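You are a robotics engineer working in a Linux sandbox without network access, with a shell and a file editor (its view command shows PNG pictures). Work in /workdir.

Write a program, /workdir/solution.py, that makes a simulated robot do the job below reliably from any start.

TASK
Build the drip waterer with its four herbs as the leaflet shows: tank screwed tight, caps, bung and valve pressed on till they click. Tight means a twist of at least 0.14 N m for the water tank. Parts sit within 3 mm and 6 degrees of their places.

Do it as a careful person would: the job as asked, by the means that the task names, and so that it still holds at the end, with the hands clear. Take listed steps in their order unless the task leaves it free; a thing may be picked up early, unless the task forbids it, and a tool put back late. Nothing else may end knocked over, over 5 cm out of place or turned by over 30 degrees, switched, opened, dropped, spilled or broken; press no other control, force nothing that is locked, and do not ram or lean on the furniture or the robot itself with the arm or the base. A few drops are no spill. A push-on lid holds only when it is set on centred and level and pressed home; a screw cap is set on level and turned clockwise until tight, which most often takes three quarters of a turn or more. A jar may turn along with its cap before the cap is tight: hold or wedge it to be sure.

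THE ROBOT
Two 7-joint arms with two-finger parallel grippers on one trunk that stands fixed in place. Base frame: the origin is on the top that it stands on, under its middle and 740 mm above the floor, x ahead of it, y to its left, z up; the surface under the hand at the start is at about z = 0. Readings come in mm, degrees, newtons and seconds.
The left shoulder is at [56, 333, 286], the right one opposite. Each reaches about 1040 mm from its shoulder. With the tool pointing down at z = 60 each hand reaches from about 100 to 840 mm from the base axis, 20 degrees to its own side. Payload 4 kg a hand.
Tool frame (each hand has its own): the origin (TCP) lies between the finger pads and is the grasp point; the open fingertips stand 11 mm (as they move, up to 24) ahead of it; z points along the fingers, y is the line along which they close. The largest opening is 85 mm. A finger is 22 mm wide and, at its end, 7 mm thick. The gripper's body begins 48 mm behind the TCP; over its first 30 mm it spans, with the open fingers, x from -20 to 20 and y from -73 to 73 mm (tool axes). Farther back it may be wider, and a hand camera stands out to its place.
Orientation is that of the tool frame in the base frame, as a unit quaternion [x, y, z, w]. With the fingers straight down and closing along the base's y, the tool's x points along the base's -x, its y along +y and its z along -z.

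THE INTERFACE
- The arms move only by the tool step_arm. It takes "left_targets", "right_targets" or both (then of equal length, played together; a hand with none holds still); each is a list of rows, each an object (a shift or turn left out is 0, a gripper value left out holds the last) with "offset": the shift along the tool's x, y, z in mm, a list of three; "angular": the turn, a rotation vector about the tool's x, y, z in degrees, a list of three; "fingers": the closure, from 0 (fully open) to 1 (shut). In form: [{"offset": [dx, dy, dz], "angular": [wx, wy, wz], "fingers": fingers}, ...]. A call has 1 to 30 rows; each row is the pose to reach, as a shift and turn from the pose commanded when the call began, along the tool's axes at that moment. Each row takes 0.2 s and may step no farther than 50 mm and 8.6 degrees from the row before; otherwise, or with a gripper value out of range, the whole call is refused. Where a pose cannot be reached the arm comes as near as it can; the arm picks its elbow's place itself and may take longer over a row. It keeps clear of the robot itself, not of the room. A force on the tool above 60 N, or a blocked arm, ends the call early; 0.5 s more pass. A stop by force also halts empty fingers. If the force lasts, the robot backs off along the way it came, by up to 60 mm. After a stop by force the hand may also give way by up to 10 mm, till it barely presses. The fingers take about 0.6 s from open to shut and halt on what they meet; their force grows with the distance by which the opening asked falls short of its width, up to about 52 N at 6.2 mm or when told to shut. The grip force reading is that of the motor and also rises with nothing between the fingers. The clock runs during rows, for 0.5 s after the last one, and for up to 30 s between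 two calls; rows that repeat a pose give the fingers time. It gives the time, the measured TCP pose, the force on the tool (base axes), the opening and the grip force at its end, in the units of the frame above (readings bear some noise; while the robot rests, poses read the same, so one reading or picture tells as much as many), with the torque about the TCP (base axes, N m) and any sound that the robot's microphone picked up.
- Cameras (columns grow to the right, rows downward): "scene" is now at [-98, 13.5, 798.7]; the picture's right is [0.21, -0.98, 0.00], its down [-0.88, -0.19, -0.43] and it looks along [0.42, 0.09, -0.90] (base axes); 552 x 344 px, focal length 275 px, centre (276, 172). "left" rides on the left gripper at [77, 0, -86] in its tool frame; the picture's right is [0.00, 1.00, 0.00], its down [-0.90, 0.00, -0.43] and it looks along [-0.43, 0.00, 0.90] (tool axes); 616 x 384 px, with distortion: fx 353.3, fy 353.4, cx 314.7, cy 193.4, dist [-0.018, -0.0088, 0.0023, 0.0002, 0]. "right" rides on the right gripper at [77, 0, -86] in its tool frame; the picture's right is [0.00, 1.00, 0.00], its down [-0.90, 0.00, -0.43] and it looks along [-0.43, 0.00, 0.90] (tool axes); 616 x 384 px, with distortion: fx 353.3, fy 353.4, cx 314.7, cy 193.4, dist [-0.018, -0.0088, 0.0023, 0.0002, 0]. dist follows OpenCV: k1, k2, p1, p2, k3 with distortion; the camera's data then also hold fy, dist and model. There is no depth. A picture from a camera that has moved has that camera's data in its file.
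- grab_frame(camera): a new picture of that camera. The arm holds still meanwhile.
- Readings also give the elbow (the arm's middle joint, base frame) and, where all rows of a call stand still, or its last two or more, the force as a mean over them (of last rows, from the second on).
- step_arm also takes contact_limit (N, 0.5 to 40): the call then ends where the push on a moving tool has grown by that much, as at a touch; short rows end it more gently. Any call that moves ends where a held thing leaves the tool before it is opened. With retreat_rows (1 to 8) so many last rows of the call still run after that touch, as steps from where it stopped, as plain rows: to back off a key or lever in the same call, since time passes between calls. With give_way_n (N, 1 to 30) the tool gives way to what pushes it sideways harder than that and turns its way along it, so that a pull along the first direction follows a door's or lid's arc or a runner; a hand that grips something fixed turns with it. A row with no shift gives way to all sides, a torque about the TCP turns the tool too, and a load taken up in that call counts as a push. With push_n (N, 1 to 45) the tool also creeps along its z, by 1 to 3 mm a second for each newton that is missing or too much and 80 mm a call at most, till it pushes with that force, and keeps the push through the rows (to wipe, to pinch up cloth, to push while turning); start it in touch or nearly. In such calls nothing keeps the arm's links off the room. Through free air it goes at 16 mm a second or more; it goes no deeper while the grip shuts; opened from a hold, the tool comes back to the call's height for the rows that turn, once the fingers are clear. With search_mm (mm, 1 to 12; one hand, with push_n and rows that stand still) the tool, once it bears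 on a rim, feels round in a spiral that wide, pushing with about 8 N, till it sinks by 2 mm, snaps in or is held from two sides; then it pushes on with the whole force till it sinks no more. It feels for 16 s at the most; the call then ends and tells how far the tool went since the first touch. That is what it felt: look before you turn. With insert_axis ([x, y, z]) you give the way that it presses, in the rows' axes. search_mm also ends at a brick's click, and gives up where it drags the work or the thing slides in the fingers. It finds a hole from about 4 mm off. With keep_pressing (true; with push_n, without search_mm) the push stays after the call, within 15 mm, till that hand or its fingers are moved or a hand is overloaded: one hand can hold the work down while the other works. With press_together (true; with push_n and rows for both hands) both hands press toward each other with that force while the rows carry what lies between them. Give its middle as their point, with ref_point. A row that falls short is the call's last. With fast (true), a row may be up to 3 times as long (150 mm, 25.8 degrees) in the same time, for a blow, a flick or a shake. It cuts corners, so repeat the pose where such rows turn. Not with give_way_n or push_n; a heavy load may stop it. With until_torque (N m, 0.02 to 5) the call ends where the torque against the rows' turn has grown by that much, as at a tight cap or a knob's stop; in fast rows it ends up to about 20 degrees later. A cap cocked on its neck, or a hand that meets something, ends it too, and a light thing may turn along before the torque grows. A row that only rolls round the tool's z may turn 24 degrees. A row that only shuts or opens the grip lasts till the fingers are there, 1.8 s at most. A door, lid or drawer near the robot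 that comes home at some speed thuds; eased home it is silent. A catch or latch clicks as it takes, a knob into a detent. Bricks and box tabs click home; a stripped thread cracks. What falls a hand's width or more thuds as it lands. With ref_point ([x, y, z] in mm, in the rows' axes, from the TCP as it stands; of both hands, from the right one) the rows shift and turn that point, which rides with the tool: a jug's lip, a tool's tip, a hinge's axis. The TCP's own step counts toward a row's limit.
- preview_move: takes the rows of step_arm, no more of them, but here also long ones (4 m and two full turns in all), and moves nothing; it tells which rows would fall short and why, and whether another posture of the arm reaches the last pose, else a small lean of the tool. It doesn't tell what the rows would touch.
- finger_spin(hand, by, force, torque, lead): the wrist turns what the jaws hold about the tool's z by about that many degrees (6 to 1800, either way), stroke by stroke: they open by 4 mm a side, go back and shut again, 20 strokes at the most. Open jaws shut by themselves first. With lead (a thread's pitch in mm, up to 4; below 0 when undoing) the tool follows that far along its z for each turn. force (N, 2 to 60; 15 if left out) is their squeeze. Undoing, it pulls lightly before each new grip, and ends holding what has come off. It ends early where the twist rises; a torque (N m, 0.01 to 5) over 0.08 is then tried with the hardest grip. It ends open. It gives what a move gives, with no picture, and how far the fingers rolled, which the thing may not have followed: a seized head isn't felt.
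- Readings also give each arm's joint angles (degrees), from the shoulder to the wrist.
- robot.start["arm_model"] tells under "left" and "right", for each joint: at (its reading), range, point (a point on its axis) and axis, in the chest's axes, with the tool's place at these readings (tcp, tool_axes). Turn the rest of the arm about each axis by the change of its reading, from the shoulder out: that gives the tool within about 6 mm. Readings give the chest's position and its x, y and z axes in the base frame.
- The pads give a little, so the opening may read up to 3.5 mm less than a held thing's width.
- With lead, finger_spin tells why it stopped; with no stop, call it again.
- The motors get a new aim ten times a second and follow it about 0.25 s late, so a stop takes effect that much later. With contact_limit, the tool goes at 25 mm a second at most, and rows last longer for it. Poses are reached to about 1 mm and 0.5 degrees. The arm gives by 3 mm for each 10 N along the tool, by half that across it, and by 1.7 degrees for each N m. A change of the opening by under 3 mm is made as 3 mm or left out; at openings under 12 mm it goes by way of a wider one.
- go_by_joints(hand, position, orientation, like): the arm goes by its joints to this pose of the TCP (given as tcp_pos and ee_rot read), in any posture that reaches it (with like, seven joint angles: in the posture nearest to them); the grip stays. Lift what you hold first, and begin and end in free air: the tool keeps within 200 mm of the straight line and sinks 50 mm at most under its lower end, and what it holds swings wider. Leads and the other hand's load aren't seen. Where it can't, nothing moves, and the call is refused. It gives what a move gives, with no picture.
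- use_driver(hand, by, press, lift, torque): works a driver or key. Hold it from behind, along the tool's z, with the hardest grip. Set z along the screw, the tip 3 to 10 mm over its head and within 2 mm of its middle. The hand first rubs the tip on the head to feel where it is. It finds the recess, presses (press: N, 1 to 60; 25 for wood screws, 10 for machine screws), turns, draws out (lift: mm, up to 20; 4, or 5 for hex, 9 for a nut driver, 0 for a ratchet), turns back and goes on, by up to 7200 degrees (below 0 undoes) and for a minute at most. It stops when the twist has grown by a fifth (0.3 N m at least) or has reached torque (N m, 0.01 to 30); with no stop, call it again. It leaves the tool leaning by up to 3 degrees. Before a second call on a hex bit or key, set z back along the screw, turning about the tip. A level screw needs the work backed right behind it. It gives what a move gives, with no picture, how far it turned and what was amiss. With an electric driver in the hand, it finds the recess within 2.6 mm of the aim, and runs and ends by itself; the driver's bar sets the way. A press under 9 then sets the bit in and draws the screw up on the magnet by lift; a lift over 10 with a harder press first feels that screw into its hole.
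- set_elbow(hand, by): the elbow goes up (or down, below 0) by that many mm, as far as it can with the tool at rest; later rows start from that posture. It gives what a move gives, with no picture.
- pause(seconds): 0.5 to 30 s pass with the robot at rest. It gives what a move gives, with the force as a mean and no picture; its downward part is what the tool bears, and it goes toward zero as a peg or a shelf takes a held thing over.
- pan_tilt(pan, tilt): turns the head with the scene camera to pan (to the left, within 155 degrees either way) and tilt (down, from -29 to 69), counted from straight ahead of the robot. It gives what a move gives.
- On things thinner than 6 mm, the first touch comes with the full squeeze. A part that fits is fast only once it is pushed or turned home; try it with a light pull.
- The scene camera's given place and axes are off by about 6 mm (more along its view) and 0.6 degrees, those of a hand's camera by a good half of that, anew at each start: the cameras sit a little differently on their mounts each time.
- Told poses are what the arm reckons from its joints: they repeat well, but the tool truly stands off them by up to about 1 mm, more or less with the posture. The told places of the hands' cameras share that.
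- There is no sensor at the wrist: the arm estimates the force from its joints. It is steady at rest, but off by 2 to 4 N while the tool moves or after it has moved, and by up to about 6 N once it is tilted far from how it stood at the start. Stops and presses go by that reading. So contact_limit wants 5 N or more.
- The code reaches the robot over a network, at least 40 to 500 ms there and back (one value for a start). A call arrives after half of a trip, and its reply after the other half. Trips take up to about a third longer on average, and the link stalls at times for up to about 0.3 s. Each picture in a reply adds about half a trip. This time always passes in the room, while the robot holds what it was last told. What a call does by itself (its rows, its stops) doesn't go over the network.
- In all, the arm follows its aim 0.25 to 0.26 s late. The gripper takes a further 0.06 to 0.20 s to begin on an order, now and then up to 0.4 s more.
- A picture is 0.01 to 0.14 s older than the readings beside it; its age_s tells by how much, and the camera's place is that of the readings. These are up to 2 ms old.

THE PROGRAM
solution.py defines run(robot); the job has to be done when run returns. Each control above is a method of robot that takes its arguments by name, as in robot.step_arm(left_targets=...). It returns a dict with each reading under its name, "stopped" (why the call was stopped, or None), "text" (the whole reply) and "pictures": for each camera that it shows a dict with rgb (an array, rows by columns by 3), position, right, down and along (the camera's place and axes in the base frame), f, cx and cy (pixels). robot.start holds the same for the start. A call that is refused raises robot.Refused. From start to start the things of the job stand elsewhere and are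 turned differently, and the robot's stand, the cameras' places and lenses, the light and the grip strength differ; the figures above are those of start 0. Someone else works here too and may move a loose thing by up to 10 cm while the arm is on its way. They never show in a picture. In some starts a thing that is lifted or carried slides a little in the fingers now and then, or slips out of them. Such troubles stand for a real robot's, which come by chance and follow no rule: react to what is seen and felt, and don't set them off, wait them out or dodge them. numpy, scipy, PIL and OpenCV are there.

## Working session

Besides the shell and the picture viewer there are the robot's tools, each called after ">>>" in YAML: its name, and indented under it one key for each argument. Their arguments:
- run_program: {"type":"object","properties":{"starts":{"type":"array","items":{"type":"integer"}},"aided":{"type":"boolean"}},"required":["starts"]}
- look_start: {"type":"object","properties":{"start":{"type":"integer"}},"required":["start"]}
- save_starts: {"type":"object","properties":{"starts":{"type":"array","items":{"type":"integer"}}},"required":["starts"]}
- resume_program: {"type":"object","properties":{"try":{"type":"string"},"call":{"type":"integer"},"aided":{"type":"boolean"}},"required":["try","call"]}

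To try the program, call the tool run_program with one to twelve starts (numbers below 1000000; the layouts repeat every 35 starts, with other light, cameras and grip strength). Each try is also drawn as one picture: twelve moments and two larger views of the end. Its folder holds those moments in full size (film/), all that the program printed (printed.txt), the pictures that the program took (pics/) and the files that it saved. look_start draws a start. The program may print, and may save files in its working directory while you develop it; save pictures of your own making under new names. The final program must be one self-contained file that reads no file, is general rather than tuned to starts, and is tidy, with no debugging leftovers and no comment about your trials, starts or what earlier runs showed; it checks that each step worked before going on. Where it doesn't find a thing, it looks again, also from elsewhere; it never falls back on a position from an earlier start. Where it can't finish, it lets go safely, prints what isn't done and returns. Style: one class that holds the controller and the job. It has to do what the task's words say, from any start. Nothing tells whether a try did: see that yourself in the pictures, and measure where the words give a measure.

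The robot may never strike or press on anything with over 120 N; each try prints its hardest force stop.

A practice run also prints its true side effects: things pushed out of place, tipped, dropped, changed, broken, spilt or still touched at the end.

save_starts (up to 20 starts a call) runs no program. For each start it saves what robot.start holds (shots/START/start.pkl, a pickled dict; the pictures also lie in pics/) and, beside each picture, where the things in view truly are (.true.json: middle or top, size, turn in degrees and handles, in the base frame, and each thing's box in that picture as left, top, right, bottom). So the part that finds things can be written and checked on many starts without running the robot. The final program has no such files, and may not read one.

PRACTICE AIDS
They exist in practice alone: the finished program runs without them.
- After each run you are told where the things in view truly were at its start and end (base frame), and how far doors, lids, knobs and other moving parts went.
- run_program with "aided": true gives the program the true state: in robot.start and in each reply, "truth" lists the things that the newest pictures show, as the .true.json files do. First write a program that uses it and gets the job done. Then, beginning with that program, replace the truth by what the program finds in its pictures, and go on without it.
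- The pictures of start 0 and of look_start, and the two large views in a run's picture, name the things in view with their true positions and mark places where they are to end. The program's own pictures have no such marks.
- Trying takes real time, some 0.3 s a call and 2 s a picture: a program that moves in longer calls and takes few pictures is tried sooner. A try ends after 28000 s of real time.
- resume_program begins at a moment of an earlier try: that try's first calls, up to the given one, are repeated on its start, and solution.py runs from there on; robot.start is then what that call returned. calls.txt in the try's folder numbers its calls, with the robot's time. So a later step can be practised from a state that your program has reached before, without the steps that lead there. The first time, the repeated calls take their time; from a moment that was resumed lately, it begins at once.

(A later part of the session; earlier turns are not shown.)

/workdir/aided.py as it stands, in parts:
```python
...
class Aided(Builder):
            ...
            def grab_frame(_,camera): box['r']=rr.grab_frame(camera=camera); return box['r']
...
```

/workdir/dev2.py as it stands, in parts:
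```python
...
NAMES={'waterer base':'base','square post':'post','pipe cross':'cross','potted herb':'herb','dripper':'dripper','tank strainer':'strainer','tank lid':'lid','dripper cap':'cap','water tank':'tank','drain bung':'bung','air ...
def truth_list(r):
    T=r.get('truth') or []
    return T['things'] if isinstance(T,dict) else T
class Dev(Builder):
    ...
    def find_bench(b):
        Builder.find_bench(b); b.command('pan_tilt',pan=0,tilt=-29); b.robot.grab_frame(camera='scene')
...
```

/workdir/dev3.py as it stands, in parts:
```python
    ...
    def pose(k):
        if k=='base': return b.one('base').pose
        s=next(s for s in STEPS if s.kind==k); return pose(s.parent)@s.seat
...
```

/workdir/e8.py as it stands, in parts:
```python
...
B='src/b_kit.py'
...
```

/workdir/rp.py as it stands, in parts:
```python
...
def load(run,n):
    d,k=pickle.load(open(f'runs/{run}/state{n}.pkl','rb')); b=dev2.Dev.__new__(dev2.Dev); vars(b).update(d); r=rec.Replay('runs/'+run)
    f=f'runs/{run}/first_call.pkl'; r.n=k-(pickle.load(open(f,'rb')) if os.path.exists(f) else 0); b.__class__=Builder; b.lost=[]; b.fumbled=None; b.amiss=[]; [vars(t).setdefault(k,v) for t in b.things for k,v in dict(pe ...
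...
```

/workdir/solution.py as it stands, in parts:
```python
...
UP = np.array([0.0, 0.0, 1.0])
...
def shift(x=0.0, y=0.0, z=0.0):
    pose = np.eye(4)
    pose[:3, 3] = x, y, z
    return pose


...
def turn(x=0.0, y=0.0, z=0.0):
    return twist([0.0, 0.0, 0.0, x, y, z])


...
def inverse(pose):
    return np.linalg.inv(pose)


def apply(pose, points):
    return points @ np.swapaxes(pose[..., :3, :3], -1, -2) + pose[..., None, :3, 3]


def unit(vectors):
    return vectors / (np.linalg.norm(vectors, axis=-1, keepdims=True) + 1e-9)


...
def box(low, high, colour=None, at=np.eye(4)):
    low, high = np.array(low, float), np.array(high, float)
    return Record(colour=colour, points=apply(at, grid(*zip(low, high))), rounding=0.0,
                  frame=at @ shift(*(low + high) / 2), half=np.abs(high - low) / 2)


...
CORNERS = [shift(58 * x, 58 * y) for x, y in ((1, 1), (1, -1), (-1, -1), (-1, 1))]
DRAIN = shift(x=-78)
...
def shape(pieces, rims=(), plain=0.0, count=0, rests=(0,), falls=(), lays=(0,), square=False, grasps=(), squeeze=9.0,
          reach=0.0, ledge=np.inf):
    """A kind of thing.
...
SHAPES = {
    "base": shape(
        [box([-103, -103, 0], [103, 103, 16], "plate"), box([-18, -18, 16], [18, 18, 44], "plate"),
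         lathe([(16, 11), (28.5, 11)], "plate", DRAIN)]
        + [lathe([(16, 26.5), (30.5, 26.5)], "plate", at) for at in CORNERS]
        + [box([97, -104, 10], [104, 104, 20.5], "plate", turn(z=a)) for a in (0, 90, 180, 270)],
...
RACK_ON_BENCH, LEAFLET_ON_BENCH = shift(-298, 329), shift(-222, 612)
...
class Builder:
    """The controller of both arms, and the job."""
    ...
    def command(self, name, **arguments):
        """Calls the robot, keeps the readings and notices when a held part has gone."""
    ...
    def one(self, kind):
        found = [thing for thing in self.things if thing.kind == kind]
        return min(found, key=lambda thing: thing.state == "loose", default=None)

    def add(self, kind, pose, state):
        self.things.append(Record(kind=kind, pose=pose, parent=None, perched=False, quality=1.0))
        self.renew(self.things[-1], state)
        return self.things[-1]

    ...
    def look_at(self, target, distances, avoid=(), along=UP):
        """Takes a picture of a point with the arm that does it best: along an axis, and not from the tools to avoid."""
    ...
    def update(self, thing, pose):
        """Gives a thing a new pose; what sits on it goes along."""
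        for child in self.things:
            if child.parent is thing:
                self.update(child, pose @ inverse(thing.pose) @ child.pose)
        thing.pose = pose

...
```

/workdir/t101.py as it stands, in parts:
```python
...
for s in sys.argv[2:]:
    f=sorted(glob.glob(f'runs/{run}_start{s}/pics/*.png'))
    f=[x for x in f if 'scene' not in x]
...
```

View /workdir/tmp/a.png

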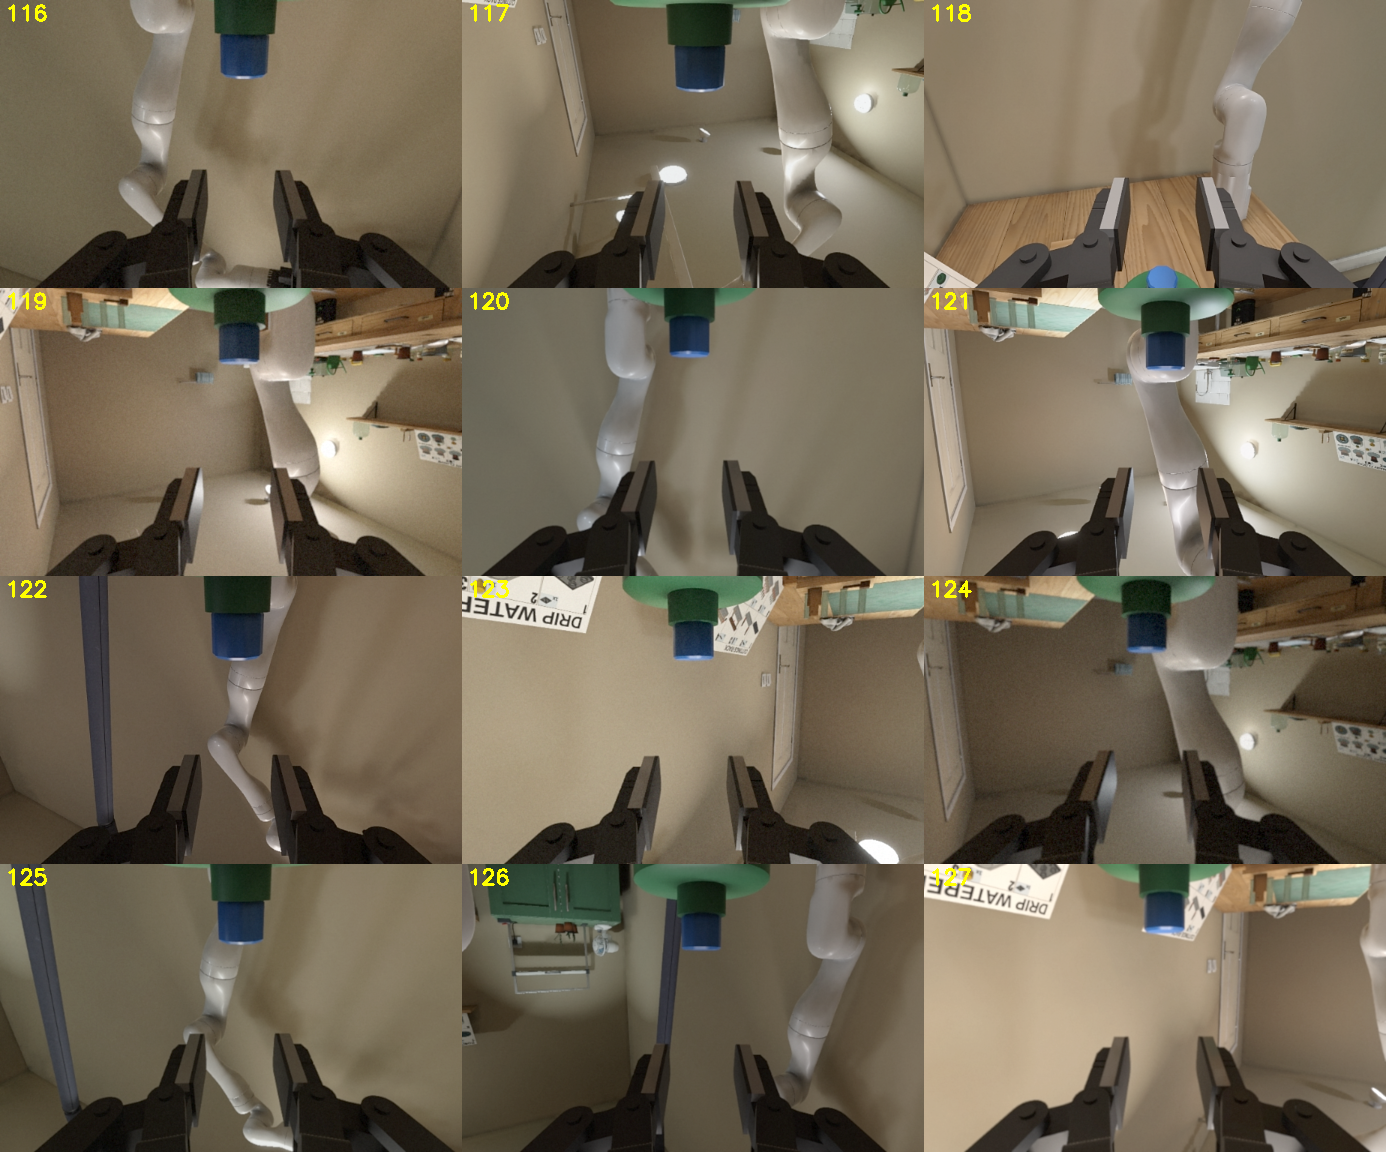

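```bash
cd /workdir && cat > dev8.py <<'E'
"""from the end of a try: looks at the waterer from all round and lists every part against its place"""
from dev2 import *
def run(robot):
    d,_=pickle.load(open('/workdir/runs/049_start111/state18.pkl','rb'))
    b=Builder.__new__(Builder); vars(b).update(d); b.robot=robot; b.things=[]; b.held=None; b.lost=[]; b.readings.update(robot.start)
    for a in b.arms.values(): a.parked=True; a.mount=None; a.trust=1
    b.find_bench(); bench=b.one('bench'); b.add('leaflet',bench.pose@LEAFLET_ON_BENCH,'fixed'); b.add('rack',bench.pose@RACK_ON_BENCH,'fixed')
    seen={}
    def take(cam):
        for t in truth_list(robot.grab_frame(camera=cam)): seen[t['name'],tuple(np.round(np.array(t['centre'])/4))]=t
    take('scene'); base=[t for t in seen.values() if t['name']=='waterer base'][0]; B=shift(*base['centre'][:2])@turn(z=base['yaw'])
    SHAPES['tower']=shape([box([-110,-110,0],[110,110,205]),box([-35,-35,0],[35,35,335])]); b.add('tower',B,'fixed')
    b.command('pan_tilt',pan=0,tilt=-29); take('scene'); tools=[]
    for at in CORNERS+[DRAIN]:
        for dist in ((150,200,260),):
            v=b.look_at(apply(B@at,np.array([[0,0,160. if at is not DRAIN else 30]]))[0]+0,dist,along=unit(apply(B@at,np.zeros((1,3)))[0]-B[:3,3]+40*UP))
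            if v: take(v.arm.hand)
    Z=dict(bung=31,herb=58,post=91,cross=169,dripper=168,cap=189,tank=228,strainer=276,lid=299,valve=317); out={}
    for t in seen.values():
        k=NAMES.get(t['name'])
        if k in Z:
            c=apply(inverse(B),np.array([t['centre']]))[0]; r=np.abs(c[:2])-58*(k in('herb','dripper','cap')) if k!='bung' else np.array([np.linalg.norm(c[:2])-78,0])
            out.setdefault(k,{})[tuple(np.round(c[:2]/58))]=(round(float(np.linalg.norm(np.r_[r,c[2]-Z[k]])),1),t['tilt'])
    print({k:list(v.values()) for k,v in out.items()})
E
printf "import sys; sys.path.insert(0,'/workdir')\nfrom dev8 import run\n" > solution.py; tail -qn1 runs/056_start12{2,3,7}/calls.txt
```

```text
518 1192.5 s go_by_joints
520 1026.3 s go_by_joints
630 1159.6 s go_by_joints
```

>>> resume_program:
  try: "056_start122"
  call: 518
  aided: true

```text
start 122: the program ran to its end; ended at 1265 s after 44 calls; force stops 0; side effects: none; picture: runs/057_start122/film.png
truly, at the start (base frame, mm): waterer base middle [224.0, 159.0, 22.0], turned 168.0 degrees; square post middle [462.0, -155.0, 79.0], turned -90.0 degrees; pipe cross middle [286.0, 391.0, 21.0], turned -23.0 degrees; potted herb middle [95.0, -32.0, 42.0], turned 80.0 degrees; dripper middle [414.0, 73.0, 6.0], turned -23.0 degrees; potted herb middle [58.0, -153.0, 42.0], turned -149.0 degrees; dripper middle [428.0, 189.0, 6.0], turned -87.0 degrees; potted herb middle [172.0, -15.0, 42.0], turned 2.0 degrees; dripper middle [325.0, -59.0, 6.0], turned 17.0 degrees; potted herb middle [442.0, -275.0, 42.0], turned -60.0 degrees; dripper middle [262.0, -60.0, 6.0], turned 94.0 degrees; tank strainer middle [412.0, 555.0, 16.0], turned 17.0 degrees; tank lid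 middle [435.0, 307.0, 15.0], turned -86.0 degrees; dripper cap middle [312.0, -225.0, 10.0], turned 100.0 degrees; dripper cap middle [636.0, -101.0, 10.0], turned 13.0 degrees; dripper cap middle [580.0, -123.0, 10.0], turned -139.0 degrees
truly, at the end (base frame, mm): waterer base middle [224.0, 159.0, 22.0], turned 168.0 degrees; square post middle [224.0, 159.0, 91.0], turned -103.0 degrees; pipe cross middle [224.0, 159.0, 169.0], turned -12.0 degrees; potted herb middle [180.0, 228.0, 58.0], turned 67.0 degrees; dripper middle [292.0, 204.0, 168.0], turned -124.0 degrees; potted herb middle [156.0, 114.0, 58.0], turned 170.0 degrees; potted herb middle [269.0, 90.0, 58.0], turned 21.0 degrees; potted herb middle [293.0, 205.0, 58.0], turned -134.0 degrees; drain bung middle [240.0, 236.0, 31.0], turned -177.0 degrees
{'post': [(0.0, 0)], 'cross': [(0.0, 0)], 'herb': [(0.7, 0), (0.9, 0), (0.4, 0), (1.3, 0)], 'dripper': [(0.9, 0), (0.4, 0), (0.4, 0), (0.4, 0)], 'strainer': [(0.0, 0)], 'lid': [(1.0, 0)], 'cap': [(0.4, 0), (0.9, 0), (0.9, 0), (0.4, 0)], 'tank': [(0.0, 0)], 'valve': [(1.0, 0)], 'bung': [(0.6, 0)]}
```

>>> resume_program:
  try: "056_start123"
  call: 520
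  aided: true

```text
start 123: the program ran to its end; ended at 1072 s after 35 calls; force stops 0; side effects: none; picture: runs/058_start123/film.png
truly, at the start (base frame, mm): waterer base middle [309.0, -350.0, 22.0], turned -90.0 degrees; square post middle [462.0, -655.0, 79.0], turned -90.0 degrees; pipe cross middle [317.0, -143.0, 21.0], turned 91.0 degrees; potted herb middle [122.0, -447.0, 42.0], turned -135.0 degrees; dripper middle [200.0, -577.0, 6.0], turned -143.0 degrees; potted herb middle [57.0, -564.0, 42.0], turned -91.0 degrees; dripper middle [464.0, -462.0, 6.0], turned 146.0 degrees; potted herb middle [326.0, -619.0, 42.0], turned 116.0 degrees; dripper middle [247.0, -770.0, 6.0], turned 122.0 degrees; potted herb middle [227.0, -642.0, 42.0], turned 97.0 degrees; dripper middle [415.0, -795.0, 6.0], turned -2.0 degrees; tank strainer middle [430.0, 51.0, 16.0], turned -84.0 degrees; tank lid middle [488.0, -45.0, 15.0], turned -146.0 degrees; dripper cap middle [86.0, -673.0, 10.0], turned 96.0 degrees; dripper cap middle [317.0, -819.0, 10.0], turned 77.0 degrees; dripper cap middle [338.0, -556.0, 10.0], turned 2.0 degrees
truly, at the end (base frame, mm): waterer base middle [309.0, -350.0, 22.0], turned -90.0 degrees; square post middle [309.0, -350.0, 91.0], turned 0.0 degrees; pipe cross middle [309.0, -350.0, 169.0], turned 90.0 degrees; potted herb middle [252.0, -409.0, 58.0], turned -135.0 degrees; potted herb middle [252.0, -292.0, 58.0], turned -17.0 degrees; potted herb middle [367.0, -292.0, 58.0], turned 160.0 degrees; potted herb middle [368.0, -407.0, 58.0], turned 113.0 degrees; dripper middle [251.0, -292.0, 168.0], turned 53.0 degrees; tank strainer middle [309.0, -350.0, 276.0], turned -84.0 degrees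; tank lid middle [309.0, -349.0, 299.0], turned -130.0 degrees; dripper cap middle [251.0, -292.0, 189.0], turned -178.0 degrees; water tank middle [309.0, -350.0, 228.0], turned -75.0 degrees; drain bung middle [231.0, -350.0, 31.0], turned -27.0 degrees; waterer leaflet middle [593.0, -350.0, 133.0], turned -90.0 degrees; corked cutting middle [346.0, 125.0, 55.0], turned -90.0 degrees; corked cutting middle [286.0, 125.0, 55.0], turned -90.0 degrees
{'post': [(0.0, 0)], 'cross': [(0.0, 0)], 'herb': [(1.4, 0), (1.0, 0), (0.0, 0), (1.4, 0)], 'dripper': [(1.0, 0), (0.0, 0), (1.0, 0), (0.0, 0)], 'strainer': [(0.0, 0)], 'lid': [(1.0, 0)], 'cap': [(0.0, 0), (0.0, 0), (0.0, 0), (0.0, 0)], 'tank': [(0.0, 0)], 'bung': [(0.0, 0)]}
```

>>> resume_program:
  try: "056_start127"
  call: 630
  aided: true

```text
start 127: the program ran to its end; ended at 1201 s after 34 calls; force stops 0; side effects: none; picture: runs/059_start127/film.png
truly, at the start (base frame, mm): waterer base middle [313.0, -339.0, 22.0], turned -83.0 degrees; square post middle [462.0, -655.0, 79.0], turned -90.0 degrees; pipe cross middle [166.0, -53.0, 21.0], turned 151.0 degrees; potted herb middle [40.0, -603.0, 42.0], turned -49.0 degrees; potted herb middle [290.0, -545.0, 42.0], turned 171.0 degrees; dripper middle [423.0, -763.0, 6.0], turned -175.0 degrees; potted herb middle [178.0, -681.0, 42.0], turned 87.0 degrees; dripper middle [344.0, -790.0, 6.0], turned 125.0 degrees; potted herb middle [337.0, -659.0, 42.0], turned 3.0 degrees; dripper middle [109.0, -489.0, 6.0], turned -43.0 degrees; tank strainer middle [322.0, -86.0, 16.0], turned 91.0 degrees; tank lid middle [466.0, 29.0, 15.0], turned 172.0 degrees; dripper cap middle [109.0, -556.0, 10.0], turned 172.0 degrees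; dripper cap middle [137.0, -389.0, 10.0], turned -105.0 degrees; dripper cap middle [405.0, -491.0, 10.0], turned 3.0 degrees; dripper cap middle [273.0, -715.0, 10.0], turned -163.0 degrees
truly, at the end (base frame, mm): waterer base middle [312.0, -338.0, 22.0], turned -87.0 degrees; square post middle [312.0, -338.0, 91.0], turned -87.0 degrees; pipe cross middle [312.0, -338.0, 169.0], turned 94.0 degrees; potted herb middle [250.0, -283.0, 58.0], turned 29.0 degrees; potted herb middle [366.0, -277.0, 58.0], turned -172.0 degrees; potted herb middle [257.0, -400.0, 58.0], turned -54.0 degrees; dripper middle [250.0, -284.0, 168.0], turned -45.0 degrees; tank strainer middle [313.0, -337.0, 276.0], turned 19.0 degrees; tank lid middle [313.0, -338.0, 299.0], turned -169.0 degrees; water tank middle [312.0, -338.0, 228.0], turned 177.0 degrees; drain bung middle [234.0, -342.0, 31.0], turned 79.0 degrees; waterer leaflet middle [596.0, -284.0, 133.0], turned -95.0 degrees; corked cutting middle [346.0, 125.0, 55.0], turned -90.0 degrees; corked cutting middle [286.0, 125.0, 55.0], turned -90.0 degrees; corked cutting middle [406.0, 125.0, 55.0], turned -90.0 degrees; oak upright middle [376.0, 185.0, 91.0], turned -90.0 degrees
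{'post': [(0.0, 0)], 'cross': [(0.0, 0)], 'herb': [(1.1, 0), (0.9, 0), (1.0, 0), (1.1, 0)], 'dripper': [(1.4, 0), (1.4, 0), (1.4, 0)], 'strainer': [(1.4, 0)], 'lid': [(1.0, 0)], 'cap': [(1.4, 0), (1.4, 0), (1.4, 0), (1.4, 0)], 'tank': [(0.0, 0)], 'bung': [(0.1, 0)]}
```

>>> resume_program:
  try: "056_start119"
  call: 825
  aided: true

```text
start 119: the program ran to its end; ended at 1842 s after 51 calls; force stops 0; side effects: none; picture: runs/060_start119/film.png
truly, at the start (base frame, mm): waterer base middle [309.0, 50.0, 22.0], turned -90.0 degrees; square post middle [462.0, -255.0, 79.0], turned -90.0 degrees; pipe cross middle [237.0, 268.0, 21.0], turned 12.0 degrees; potted herb middle [229.0, -108.0, 42.0], turned 93.0 degrees; dripper middle [110.0, 0.0, 6.0], turned -5.0 degrees; potted herb middle [367.0, -376.0, 42.0], turned 127.0 degrees; dripper middle [593.0, -197.0, 6.0], turned -70.0 degrees; potted herb middle [623.0, -287.0, 42.0], turned -164.0 degrees; dripper middle [168.0, -312.0, 6.0], turned -165.0 degrees; potted herb middle [202.0, -218.0, 42.0], turned -162.0 degrees; dripper middle [556.0, -247.0, 6.0], turned -101.0 degrees; tank strainer middle [430.0, 318.0, 16.0], turned 4.0 degrees; tank lid middle [422.0, 221.0, 15.0], turned -104.0 degrees; dripper cap middle [167.0, -61.0, 10.0], turned -41.0 degrees; dripper cap middle [90.0, -144.0, 10.0], turned 0.0 degrees; dripper cap middle [270.0, -184.0, 10.0], turned -14.0 degrees
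truly, at the end (base frame, mm): waterer base middle [309.0, 50.0, 22.0], turned -90.0 degrees; square post middle [309.0, 50.0, 91.0], turned -1.0 degrees; pipe cross middle [309.0, 50.0, 169.0], turned 0.0 degrees; potted herb middle [251.0, -8.0, 58.0], turned 38.0 degrees; potted herb middle [368.0, 108.0, 58.0], turned -130.0 degrees; potted herb middle [250.0, 108.0, 58.0], turned 110.0 degrees; potted herb middle [367.0, -8.0, 58.0], turned -177.0 degrees; dripper middle [252.0, 108.0, 168.0], turned -159.0 degrees; dripper cap middle [252.0, 109.0, 189.0], turned -31.0 degrees; drain bung middle [231.0, 51.0, 31.0], turned 134.0 degrees; waterer leaflet middle [602.0, 80.0, 133.0], turned -93.0 degrees
{'post': [(0.0, 0)], 'cross': [(0.0, 0)], 'herb': [(0.0, 0), (1.0, 0), (1.0, 0), (0.0, 0)], 'dripper': [(1.0, 0), (1.0, 0)], 'strainer': [(1.0, 0)], 'lid': [(2.0, 0)], 'cap': [(0.0, 0), (1.0, 0), (1.4, 0), (1.0, 0)], 'tank': [(0.0, 0)], 'valve': [(2.0, 0)], 'bung': [(0.0, 0)]}
```

```bash
cd /workdir && cp tmp/final_056.py solution.py && cmp solution.py runs/056_start116/solution.py && echo "solution.py is the tried final"
```

```text
solution.py is the tried final
```

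```bash
cd /workdir && cat > t102.py <<'E'
"""for each try: the program's own picture, from over the waterer, that shows the most red before the tank goes on"""
import sys,glob,cv2,json,numpy as np
run=sys.argv[1]; tiles=[]
for s in sys.argv[2:]:
    d=f'runs/{run}_start{s}'; f=[x for x in sorted(glob.glob(d+'/pics/*.png')) if 'scene' not in x]
    f=sorted(glob.glob(d+'/film/*.png'))[-1]; im=cv2.imread(f)
    b=im.astype(int); red=(b[...,2]>70)&(b[...,2]>2.6*b[...,1])&(b[...,2]>2.6*b[...,0]); ys,xs=np.nonzero(red)
    if len(xs): cx,cy=int(np.median(xs)),int(np.median(ys))
    else: cx,cy=im.shape[1]//2,im.shape[0]//2
    r=im.shape[0]//7; c=cv2.getRectSubPix(im,(2*r,2*r),(cx,cy+r//6)); c=np.clip((c/255.)**0.65*255,0,255).astype(np.uint8)
    c=cv2.resize(c,(330,330),interpolation=cv2.INTER_CUBIC); cv2.putText(c,s,(5,20),0,0.7,(0,255,255),2); tiles.append(c)
print(im.shape)
while len(tiles)%4: tiles.append(tiles[0]*0)
cv2.imwrite('tmp/a.png',np.vstack([np.hstack(tiles[k:k+4]) for k in range(0,len(tiles),4)]))
E
python3 t102.py 056 $(seq 116 127); ls runs/056_start119/pics/*.png | wc -l; cat runs/056_start119/pics/$(ls runs/056_start119/pics | grep json | tail -1) | head -c 500
```

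```text
(400, 640, 3)
122
{"position": [371.3, -53.1, 339.6], "right": [-0.8682, -0.4963, 0.0021], "down": [0.0939, -0.1599, 0.9826], "along": [-0.4873, 0.8533, 0.1855], "f": 353.3, "cx": 314.7, "cy": 193.4, "fy": 353.4, "dist": [-0.018, -0.0088, 0.0023, 0.0002, 0], "model": "radial", "age_s": 0.087}
```

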